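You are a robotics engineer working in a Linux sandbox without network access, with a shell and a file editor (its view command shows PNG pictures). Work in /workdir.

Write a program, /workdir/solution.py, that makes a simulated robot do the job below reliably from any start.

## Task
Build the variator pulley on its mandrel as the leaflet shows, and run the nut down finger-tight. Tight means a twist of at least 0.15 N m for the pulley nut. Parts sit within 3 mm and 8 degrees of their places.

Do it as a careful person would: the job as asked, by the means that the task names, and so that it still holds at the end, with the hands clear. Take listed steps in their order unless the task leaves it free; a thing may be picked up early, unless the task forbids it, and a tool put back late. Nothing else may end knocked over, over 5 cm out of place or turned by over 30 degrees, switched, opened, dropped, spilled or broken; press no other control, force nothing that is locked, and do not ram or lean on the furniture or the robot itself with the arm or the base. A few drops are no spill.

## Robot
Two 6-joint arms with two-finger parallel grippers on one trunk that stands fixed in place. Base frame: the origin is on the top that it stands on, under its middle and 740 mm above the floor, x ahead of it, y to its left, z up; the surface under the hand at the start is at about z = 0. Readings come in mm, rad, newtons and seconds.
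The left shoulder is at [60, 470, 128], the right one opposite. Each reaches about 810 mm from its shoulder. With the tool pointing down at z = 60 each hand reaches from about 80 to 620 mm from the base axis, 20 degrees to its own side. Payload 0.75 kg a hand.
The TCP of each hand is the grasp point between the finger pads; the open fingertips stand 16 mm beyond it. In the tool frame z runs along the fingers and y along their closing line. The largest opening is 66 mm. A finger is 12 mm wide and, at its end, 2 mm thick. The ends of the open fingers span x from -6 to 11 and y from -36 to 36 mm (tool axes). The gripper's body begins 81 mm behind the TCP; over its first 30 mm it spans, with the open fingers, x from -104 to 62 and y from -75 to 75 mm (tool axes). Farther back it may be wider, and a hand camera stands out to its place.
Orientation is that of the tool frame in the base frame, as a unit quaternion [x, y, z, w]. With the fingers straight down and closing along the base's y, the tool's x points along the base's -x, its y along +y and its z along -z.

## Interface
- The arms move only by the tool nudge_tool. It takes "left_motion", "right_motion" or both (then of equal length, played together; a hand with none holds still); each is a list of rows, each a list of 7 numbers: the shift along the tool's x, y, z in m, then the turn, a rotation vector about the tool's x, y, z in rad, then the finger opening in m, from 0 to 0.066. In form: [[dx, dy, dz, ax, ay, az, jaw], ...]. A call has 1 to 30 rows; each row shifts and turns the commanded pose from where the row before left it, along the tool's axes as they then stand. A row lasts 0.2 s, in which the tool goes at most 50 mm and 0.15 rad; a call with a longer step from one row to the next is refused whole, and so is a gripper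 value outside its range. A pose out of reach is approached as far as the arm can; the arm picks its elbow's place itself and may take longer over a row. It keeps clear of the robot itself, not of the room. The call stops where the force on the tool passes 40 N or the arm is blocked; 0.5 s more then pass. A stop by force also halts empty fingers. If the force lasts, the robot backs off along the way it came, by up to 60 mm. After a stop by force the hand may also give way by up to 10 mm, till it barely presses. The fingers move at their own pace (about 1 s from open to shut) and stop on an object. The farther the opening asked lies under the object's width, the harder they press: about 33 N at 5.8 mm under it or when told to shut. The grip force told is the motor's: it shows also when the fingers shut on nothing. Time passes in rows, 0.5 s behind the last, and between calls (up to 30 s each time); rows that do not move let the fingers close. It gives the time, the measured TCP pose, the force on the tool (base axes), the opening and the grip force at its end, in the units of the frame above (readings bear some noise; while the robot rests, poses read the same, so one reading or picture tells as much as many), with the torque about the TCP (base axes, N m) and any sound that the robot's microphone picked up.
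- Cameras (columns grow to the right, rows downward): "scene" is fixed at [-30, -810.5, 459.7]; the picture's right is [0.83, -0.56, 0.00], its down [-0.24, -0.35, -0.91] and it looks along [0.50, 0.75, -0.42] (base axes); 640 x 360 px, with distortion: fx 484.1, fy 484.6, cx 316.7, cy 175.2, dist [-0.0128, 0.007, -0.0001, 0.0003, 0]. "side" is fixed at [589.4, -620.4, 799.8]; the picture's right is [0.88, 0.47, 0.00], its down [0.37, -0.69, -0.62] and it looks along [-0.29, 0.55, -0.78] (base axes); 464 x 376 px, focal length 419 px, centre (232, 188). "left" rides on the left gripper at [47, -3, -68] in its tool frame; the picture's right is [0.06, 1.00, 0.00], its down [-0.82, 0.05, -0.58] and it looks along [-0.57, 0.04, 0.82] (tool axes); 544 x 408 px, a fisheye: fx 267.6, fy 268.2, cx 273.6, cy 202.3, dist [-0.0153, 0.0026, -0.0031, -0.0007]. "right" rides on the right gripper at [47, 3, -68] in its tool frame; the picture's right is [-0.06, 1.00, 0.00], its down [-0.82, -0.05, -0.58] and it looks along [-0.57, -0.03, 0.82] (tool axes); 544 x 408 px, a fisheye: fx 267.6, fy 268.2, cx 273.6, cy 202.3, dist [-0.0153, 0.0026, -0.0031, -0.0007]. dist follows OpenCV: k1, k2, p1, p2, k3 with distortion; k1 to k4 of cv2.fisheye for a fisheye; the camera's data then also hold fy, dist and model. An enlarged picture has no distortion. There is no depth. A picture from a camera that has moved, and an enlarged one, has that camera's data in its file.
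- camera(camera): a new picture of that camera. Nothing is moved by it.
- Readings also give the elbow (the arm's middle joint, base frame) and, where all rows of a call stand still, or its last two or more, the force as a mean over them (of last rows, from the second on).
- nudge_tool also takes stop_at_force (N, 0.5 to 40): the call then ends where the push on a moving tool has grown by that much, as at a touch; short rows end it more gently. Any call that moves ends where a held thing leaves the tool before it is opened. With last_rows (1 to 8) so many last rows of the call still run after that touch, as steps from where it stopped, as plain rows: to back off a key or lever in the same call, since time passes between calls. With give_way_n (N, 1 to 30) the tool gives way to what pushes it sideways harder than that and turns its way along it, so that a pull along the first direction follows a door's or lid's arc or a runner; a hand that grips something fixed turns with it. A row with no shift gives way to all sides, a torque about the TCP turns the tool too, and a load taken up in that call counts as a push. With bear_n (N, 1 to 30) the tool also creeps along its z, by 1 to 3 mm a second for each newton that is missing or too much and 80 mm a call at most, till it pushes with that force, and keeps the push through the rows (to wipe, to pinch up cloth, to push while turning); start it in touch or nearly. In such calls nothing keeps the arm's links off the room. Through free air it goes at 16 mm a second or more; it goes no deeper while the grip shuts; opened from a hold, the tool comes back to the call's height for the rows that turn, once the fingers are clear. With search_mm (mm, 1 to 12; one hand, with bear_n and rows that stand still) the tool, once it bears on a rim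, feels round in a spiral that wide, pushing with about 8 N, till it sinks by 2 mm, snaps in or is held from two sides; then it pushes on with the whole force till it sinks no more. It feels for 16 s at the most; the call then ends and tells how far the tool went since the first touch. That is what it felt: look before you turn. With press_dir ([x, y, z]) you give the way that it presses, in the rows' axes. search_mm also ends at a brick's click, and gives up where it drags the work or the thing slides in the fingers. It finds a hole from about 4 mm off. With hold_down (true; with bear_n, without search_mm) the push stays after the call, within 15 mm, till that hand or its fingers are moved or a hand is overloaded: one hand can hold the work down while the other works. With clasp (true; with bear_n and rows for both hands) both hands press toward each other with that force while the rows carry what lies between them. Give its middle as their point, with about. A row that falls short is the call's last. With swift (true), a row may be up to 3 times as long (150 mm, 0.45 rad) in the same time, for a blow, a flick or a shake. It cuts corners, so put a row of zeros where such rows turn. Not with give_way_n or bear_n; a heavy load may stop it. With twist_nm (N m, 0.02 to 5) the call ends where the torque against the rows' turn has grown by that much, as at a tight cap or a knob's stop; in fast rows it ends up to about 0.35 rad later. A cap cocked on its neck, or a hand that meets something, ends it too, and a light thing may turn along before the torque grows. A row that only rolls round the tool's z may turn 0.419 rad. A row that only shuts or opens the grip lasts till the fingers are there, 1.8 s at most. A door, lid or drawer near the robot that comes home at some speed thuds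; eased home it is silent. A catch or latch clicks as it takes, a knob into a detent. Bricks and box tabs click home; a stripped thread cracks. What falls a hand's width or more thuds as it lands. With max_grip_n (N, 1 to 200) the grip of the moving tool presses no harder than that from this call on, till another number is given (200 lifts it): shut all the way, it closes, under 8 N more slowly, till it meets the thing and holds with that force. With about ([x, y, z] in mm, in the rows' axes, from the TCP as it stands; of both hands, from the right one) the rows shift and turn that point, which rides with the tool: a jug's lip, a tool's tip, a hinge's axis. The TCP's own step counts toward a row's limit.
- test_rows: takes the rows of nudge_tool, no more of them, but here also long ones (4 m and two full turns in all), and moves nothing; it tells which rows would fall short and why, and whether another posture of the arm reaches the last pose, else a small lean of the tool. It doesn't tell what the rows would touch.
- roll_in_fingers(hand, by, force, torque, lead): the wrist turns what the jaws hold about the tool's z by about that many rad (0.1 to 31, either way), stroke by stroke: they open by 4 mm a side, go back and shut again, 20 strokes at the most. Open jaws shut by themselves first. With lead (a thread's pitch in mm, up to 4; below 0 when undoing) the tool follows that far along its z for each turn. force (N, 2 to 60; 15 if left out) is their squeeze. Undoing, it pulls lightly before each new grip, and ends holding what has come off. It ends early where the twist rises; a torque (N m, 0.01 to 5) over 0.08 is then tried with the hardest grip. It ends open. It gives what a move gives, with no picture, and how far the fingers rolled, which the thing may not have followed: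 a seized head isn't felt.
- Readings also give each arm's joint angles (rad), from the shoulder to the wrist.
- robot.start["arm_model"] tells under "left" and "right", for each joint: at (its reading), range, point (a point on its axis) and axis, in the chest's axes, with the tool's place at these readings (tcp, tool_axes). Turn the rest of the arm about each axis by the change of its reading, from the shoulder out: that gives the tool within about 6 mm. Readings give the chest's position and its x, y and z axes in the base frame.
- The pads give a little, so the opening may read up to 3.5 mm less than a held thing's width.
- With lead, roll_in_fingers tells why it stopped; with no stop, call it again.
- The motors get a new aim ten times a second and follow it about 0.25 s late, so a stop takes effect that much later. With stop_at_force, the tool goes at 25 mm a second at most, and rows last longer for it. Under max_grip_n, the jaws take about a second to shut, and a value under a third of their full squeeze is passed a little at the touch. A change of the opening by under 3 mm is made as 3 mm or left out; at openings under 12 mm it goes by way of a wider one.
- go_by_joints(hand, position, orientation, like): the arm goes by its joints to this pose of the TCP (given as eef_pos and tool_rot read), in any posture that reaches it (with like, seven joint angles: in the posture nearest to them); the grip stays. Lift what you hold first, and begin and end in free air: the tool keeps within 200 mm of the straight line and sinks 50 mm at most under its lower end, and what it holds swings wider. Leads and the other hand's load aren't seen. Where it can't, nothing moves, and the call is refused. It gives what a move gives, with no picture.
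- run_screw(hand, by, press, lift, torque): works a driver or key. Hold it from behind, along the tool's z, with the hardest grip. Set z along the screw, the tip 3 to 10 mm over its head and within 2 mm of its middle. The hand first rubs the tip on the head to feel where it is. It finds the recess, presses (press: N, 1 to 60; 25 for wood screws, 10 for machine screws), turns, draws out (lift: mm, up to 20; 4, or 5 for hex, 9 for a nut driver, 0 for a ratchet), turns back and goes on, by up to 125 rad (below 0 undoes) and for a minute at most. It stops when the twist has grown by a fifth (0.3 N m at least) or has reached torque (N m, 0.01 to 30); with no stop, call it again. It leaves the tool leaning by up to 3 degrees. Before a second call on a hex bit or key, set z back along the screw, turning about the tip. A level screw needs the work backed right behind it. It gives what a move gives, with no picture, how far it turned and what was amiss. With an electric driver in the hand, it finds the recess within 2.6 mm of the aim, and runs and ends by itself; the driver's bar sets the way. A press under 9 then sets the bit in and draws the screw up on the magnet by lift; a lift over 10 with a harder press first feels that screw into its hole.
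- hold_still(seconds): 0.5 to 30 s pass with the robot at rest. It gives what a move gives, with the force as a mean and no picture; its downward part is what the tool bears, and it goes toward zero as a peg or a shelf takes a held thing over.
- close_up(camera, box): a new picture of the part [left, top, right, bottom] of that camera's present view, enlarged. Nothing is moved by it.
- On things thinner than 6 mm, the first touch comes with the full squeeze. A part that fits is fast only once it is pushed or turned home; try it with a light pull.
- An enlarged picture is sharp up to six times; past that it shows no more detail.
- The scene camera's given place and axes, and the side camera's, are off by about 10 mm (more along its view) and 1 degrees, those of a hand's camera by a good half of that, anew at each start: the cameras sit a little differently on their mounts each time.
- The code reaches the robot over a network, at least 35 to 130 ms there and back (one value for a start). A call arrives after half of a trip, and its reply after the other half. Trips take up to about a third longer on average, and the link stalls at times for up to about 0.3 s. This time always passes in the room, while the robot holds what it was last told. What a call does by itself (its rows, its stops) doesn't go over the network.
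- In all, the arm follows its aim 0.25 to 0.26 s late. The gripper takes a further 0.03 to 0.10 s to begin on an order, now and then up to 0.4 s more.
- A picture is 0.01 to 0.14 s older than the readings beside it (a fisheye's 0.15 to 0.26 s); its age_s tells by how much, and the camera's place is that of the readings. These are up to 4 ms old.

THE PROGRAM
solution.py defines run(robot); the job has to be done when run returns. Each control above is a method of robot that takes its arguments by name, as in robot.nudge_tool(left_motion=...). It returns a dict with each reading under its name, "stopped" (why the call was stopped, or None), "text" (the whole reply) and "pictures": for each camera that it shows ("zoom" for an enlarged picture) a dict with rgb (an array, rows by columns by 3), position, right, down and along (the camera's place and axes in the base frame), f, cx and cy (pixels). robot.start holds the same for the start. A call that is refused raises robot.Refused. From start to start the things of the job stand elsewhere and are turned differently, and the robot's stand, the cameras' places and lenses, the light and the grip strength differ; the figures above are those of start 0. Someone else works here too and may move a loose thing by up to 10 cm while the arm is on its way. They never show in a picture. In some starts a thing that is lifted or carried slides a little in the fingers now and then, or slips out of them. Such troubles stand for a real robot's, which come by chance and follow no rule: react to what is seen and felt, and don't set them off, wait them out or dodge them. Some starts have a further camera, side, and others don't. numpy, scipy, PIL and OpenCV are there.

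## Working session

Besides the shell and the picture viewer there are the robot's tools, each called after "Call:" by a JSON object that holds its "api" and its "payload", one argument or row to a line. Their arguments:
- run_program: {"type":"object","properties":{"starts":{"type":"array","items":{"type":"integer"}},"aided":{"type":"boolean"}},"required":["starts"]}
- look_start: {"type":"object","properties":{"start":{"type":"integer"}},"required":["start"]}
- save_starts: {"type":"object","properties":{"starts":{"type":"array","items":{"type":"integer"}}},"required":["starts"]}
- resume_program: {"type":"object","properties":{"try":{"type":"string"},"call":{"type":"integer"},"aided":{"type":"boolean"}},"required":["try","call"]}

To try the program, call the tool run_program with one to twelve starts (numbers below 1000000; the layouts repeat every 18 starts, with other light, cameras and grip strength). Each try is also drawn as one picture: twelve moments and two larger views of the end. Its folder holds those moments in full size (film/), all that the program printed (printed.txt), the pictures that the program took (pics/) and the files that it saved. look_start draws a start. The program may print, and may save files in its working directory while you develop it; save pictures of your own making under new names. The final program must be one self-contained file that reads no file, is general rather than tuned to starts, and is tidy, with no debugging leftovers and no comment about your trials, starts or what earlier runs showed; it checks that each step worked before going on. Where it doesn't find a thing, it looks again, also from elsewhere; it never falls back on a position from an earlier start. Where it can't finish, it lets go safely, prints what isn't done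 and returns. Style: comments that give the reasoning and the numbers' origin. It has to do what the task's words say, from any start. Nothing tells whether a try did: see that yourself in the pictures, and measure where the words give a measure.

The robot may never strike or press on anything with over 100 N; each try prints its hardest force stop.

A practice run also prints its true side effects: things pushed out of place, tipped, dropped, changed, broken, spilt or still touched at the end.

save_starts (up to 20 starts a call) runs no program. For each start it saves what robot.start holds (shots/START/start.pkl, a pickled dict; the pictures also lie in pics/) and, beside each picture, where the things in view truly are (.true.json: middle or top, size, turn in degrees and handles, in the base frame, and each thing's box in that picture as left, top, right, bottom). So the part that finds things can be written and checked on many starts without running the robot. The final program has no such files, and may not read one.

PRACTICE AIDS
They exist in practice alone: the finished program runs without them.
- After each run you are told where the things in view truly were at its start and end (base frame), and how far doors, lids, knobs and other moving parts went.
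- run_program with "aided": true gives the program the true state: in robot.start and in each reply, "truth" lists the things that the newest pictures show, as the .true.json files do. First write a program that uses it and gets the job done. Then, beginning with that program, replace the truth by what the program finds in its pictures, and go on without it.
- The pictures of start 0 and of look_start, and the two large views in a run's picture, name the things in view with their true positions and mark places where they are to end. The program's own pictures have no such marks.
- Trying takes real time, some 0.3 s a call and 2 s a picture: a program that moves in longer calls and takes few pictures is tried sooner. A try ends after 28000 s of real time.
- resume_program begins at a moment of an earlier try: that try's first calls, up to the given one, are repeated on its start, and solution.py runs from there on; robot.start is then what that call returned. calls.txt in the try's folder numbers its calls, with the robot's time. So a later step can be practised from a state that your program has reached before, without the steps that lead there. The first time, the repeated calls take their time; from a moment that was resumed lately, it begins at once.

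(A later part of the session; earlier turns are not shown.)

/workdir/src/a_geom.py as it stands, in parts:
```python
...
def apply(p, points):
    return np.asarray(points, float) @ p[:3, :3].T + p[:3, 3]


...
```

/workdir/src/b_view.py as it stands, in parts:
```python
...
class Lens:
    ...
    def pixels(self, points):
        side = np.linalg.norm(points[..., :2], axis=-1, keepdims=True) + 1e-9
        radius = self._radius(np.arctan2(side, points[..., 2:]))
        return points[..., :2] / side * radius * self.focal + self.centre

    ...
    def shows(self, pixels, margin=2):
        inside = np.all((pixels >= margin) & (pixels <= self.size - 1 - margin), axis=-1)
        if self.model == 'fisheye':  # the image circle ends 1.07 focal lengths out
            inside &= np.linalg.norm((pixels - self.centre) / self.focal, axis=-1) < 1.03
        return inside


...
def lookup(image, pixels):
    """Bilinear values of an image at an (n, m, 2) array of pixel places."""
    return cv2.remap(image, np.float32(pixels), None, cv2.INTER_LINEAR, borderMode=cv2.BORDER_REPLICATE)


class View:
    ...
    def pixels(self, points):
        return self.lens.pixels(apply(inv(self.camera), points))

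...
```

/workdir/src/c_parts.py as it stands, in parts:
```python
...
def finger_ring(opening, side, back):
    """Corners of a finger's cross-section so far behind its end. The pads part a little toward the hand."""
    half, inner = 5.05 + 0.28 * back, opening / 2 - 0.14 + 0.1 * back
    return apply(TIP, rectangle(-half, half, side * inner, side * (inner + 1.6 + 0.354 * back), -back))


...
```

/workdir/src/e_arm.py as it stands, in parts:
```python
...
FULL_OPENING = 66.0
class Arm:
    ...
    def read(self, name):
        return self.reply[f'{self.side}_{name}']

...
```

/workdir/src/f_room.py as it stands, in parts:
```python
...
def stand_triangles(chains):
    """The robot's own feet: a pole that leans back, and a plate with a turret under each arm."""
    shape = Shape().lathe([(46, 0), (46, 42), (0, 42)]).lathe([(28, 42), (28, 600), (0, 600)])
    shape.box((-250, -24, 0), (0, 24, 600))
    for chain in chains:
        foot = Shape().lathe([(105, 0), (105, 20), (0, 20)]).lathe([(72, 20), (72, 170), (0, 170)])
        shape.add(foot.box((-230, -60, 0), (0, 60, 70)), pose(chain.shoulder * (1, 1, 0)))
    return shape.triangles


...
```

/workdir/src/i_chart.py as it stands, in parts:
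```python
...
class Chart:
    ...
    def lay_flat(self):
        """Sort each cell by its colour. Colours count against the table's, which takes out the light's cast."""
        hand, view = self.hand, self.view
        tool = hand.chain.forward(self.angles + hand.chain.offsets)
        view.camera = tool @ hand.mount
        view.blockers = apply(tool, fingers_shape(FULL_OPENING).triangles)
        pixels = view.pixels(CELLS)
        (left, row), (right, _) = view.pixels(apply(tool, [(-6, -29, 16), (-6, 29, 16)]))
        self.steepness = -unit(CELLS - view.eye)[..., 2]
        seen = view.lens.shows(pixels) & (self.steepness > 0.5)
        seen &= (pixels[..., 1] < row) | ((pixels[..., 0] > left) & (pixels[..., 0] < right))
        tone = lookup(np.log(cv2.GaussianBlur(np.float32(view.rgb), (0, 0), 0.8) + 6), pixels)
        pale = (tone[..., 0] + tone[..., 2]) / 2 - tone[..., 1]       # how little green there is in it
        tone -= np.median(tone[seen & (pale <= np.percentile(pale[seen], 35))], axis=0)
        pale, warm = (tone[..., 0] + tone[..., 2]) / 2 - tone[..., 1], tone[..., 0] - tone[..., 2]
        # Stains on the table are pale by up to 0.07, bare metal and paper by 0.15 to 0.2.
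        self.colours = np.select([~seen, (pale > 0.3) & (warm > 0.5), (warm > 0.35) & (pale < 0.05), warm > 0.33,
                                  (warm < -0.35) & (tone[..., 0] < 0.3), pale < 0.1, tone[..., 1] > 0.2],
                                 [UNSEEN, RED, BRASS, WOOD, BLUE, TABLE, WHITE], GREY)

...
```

View /workdir/v/a.png

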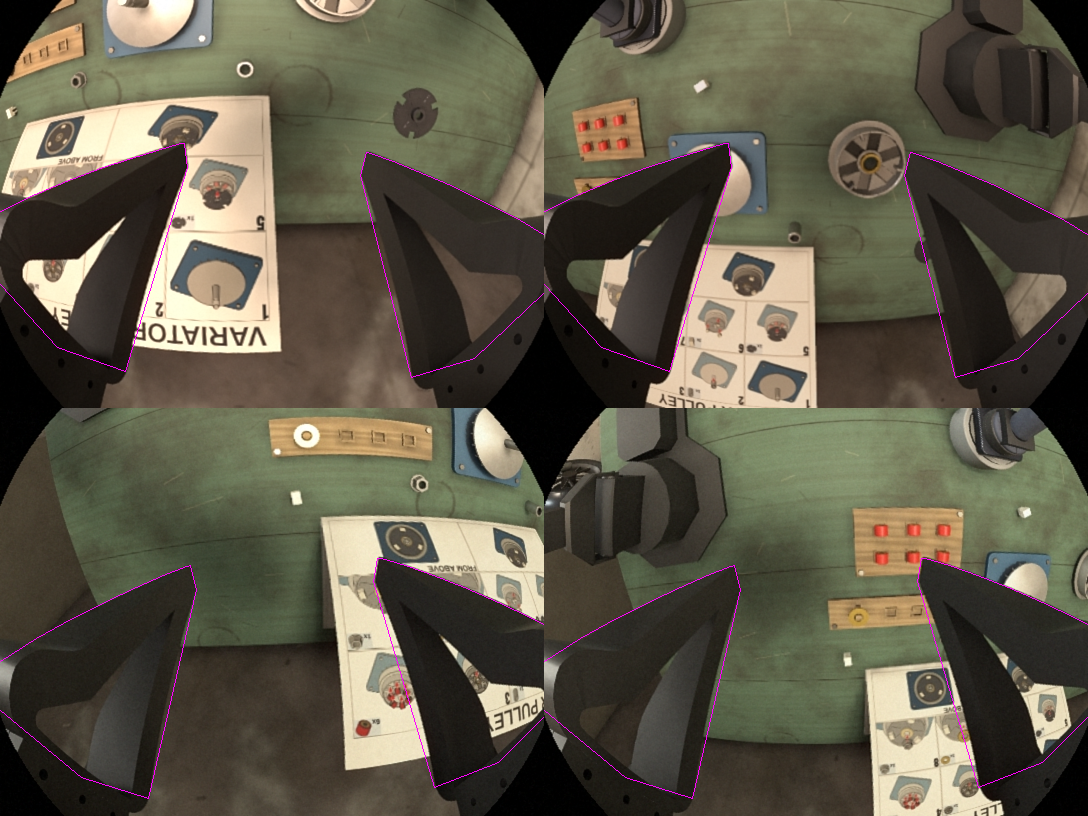

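```bash
cd /workdir && python3 - <<'E'
import re
def sub(f,a,b):
    s=open(f).read(); assert s.count(a)==1,(f,a,s.count(a)); open(f,'w').write(s.replace(a,b))
sub('src/i_chart.py','''        (left, row), (right, _) = view.pixels(apply(tool, [(-6, -29, 16), (-6, 29, 16)]))
''','''        fingers = np.zeros(view.rgb.shape[:2], np.uint8)
        for side in (-1, 1):    # each finger hides its outline and the picture's corner below it
            outline = view.pixels(apply(tool, np.vstack([finger_ring(FULL_OPENING, side, b) for b in range(0, 71, 10)])))
            outline = np.vstack([outline, view.lens.size * (0.5 + side / 2, 1), view.lens.size * (0.5 + side / 4, 1)])
            cv2.fillConvexPoly(fingers, cv2.convexHull(np.int32(outline)), 1)
''')
sub('src/i_chart.py','''        seen = view.lens.shows(pixels) & (self.steepness > 0.5)
        seen &= (pixels[..., 1] < row) | ((pixels[..., 0] > left) & (pixels[..., 0] < right))
''','''        seen = view.lens.shows(pixels) & (self.steepness > 0.5) & (lookup(cv2.dilate(fingers, np.ones((15, 15))), pixels) == 0)
''')
sub('src/f_room.py','''[(105, 0), (105, 20), (0, 20)]''','''[(122, 0), (122, 20), (0, 20)]''')
E
OMP_NUM_THREADS=1 python3 s4.py
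```

```text
19 base 0.56 [37.86  4.39] -2.0 leaf 0.78 [ 518. -112.] -6.0
19 base 0.55 [ -2.14 -43.61] 2.0 leaf 0.82 [ 478. -164.] 0.0
  leaflet 0.8009631 [ 478. -116.] [ 485.77 -113.61    2.46] -3.6786293316867034 0.8497238079363929 [576.0, -120.0, 133.0] -94.0 6.25208854675293
69 0.16310882568359375
   false [ 396. -184.] 36 6 0.4
   false [214. -64.] 34 5 0.2
   false [234. -54.] 134 6 1.2
   false [ 272. -194.] 16 6 3.4
   false [220. -62.] 32 5 0.2
   false [ 268. -192.] 20 6 2.4
   false [182. 690.] 20 6 3.4
   false [ 402. -180.] 14 6 2.1
   false [284.  98.] 54 6 1.3
   false [ 272. -192.] 14 6 2.0
   false [ 400. -180.] 16 6 2.1
   false [ 784. -454.] 84 6 1.5
   false [ 272. -194.] 16 6 2.1
   false [ 398. -180.] 22 6 0.2
   false [230. 118.] 74 6 1.3
   false [ 402. -180.] 20 6 2.3
25 base 0.42 [554.29  45.65] -25.999999999999996 leaf 0.75 [402.  20.] 0.0
25 base 0.48 [  2.29 -54.35] 2.0 leaf 0.74 [358. -16.] 2.0
  leaflet 0.8038835 [370.  24.] [372.69  29.58   2.34] 0.7477536014361943 0.8314642934098566 [471.0, 30.0, 133.0] -89.0 5.772763729095459
65 0.10434699058532715
   false [244. -28.] 20 6 0.2
   false [274. 146.] 58 6 1.0
   false [114. -44.] 20 6 0.2
   false [182. 128.] 48 6 1.0
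   false [194. 162.] 14 6 3.0
   false [244. -28.] 18 6 0.2
   false [116. -42.] 18 6 0.2
   false [246. -28.] 14 6 2.1
   false [ 282. -232.] 14 6 2.0
   false [116. -42.] 14 6 2.1
   false [ 198. -188.] 14 6 2.0
   false [244. -28.] 16 6 2.2
   false [342. 234.] 24 6 0.4
   false [ -82. -608.] 24 6 1.4
   false [114. -42.] 14 6 2.1
   false [216. 284.] 104 6 1.4
   false [ 202. -654.] 100 6 1.4
   weak slide guide [-45.0, -60.0, 10.0] []
27 base 0.55 [39.77  3.05] -2.0 leaf 0.79 [570.   4.] -2.0
27 base 0.52 [-12.23 -48.95] 2.0 leaf 0.80 [510. -28.] 4.0
  leaflet 0.9087379 [526.   8.] [534.5   14.12  -1.89] -0.9790611531613667 0.7185543677197419 [627.0, 2.0, 133.0] -91.0 5.929276943206787
87 0.1109001636505127
   false [398. -74.] 18 6 2.3
   false [270. -90.] 16 6 2.2
   false [396. -72.] 18 6 2.2
   false [-98. 622.] 70 6 1.4
   false [-28. 118.] 16 6 2.1
   false [262. 170.] 118 6 1.1
   false [398. -74.] 16 6 2.1
   false [430. 312.] 40 6 1.5
   false [250. 158.] 32 5 1.3
   false [416. 338.] 78 6 1.5
   false [396. -74.] 18 6 0.1
   false [254. 162.] 32 5 0.3
   false [404. 320.] 60 6 1.5
   false [ 344. -202.] 20 4 0.2
   false [ 252. -672.] 136 6 1.4
   false [228. 164.] 138 6 1.3
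   false [398. -70.] 20 6 2.3
30 base 0.37 [31.54  6.32] -2.0 leaf 0.78 [438. -64.] -2.0
30 base 0.48 [ -4.46 -49.68] -2.0 leaf 0.79 [398. -96.] 2.0
  leaflet 0.8271845 [402. -56.] [406.77 -53.84   2.45] -0.34298807582500945 0.7820939798047747 [504.0, -53.0, 133.0] -90.0 5.818801641464233
71 0.10445165634155273
   false [292. -78.] 16 6 2.2
   false [346. 358.] 78 6 1.2
   false [ 250. -236.] 14 6 2.0
   false [298. -76.] 16 6 2.1
   false [354. 364.] 70 6 1.5
   false [176. 280.] 34 5 0.4
   false [340. 352.] 74 6 1.5
   false [176. 276.] 32 5 0.4
   false [ -84. -652.] 24 6 1.4
   false [ 210. -678.] 64 6 1.4
   weak steel bush [45.0, 324.0, 17.0] [1.0]
   weak slide guide [367.0, 57.0, 6.0] [1.1, 1.1, 1.2, 1.2]
31 base 0.47 [33.64  7.83] -2.0 leaf 0.77 [462. -40.] 2.0
31 base 0.29 [ -6.36 -44.17] 2.0 leaf 0.77 [414. -72.] 6.0
  leaflet 0.8282504 [422. -24.] [426.48 -24.9    0.71] 3.8301579905121064 0.7808844472605478 [527.0, -19.0, 133.0] -86.0 5.92456841468811
76 0.10824990272521973
   false [ 288. -184.] 28 6 1.3
   false [ 248. -188.] 20 6 2.4
   false [204. 668.] 66 6 1.4
   false [ 286. -358.] 22 6 3.5
   false [ 256. -118.] 88 6 1.0
   false [ 256. -234.] 18 6 2.0
   false [ 290. -182.] 30 6 0.0
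   false [336. 240.] 28 6 1.4
   false [136. 124.] 118 6 1.3
   false [ 160. -192.] 14 6 2.0
   false [ 230. -138.] 24 6 2.1
   false [310. 262.] 80 6 0.4
   false [ 290. -178.] 22 6 0.1
   false [120. 152.] 34 5 0.3
   false [ 160. -192.] 14 6 2.0
   false [224. 298.] 32 6 0.4
   false [ 288. -180.] 22 6 0.1
35 base 0.51 [31.92  5.06] -2.0 leaf 0.83 [462. -92.] -2.0
35 base 0.28 [ -4.08 -42.94] -2.0 leaf 0.74 [ 422. -124.] 2.0
  leaflet 0.87184465 [426. -84.] [431.23 -80.99   1.52] 0.3821145912843002 0.7782357366129267 [532.0, -84.0, 133.0] -90.0 5.877863645553589
67 0.10405945777893066
   false [360. 116.] 118 6 1.1
   false [184. -92.] 22 6 0.3
   false [336. 140.] 128 6 1.1
   false [188. -90.] 22 6 0.3
   false [200. 668.] 66 6 1.4
   false [348. 134.] 136 6 1.2
   false [342. 146.] 36 5 0.3
   false [338. 142.] 34 5 0.3
   false [ 252. -112.] 78 6 1.0
   false [338. 136.] 138 6 0.3
   false [ 292. -176.] 16 6 0.0
   false [ 164. -188.] 14 6 2.0
   false [ 292. -174.] 14 6 2.1
   false [ 162. -188.] 14 6 2.0
   false [ 292. -174.] 18 6 2.1
   weak steel bush [186.0, -75.0, 17.0] [0.1]
```

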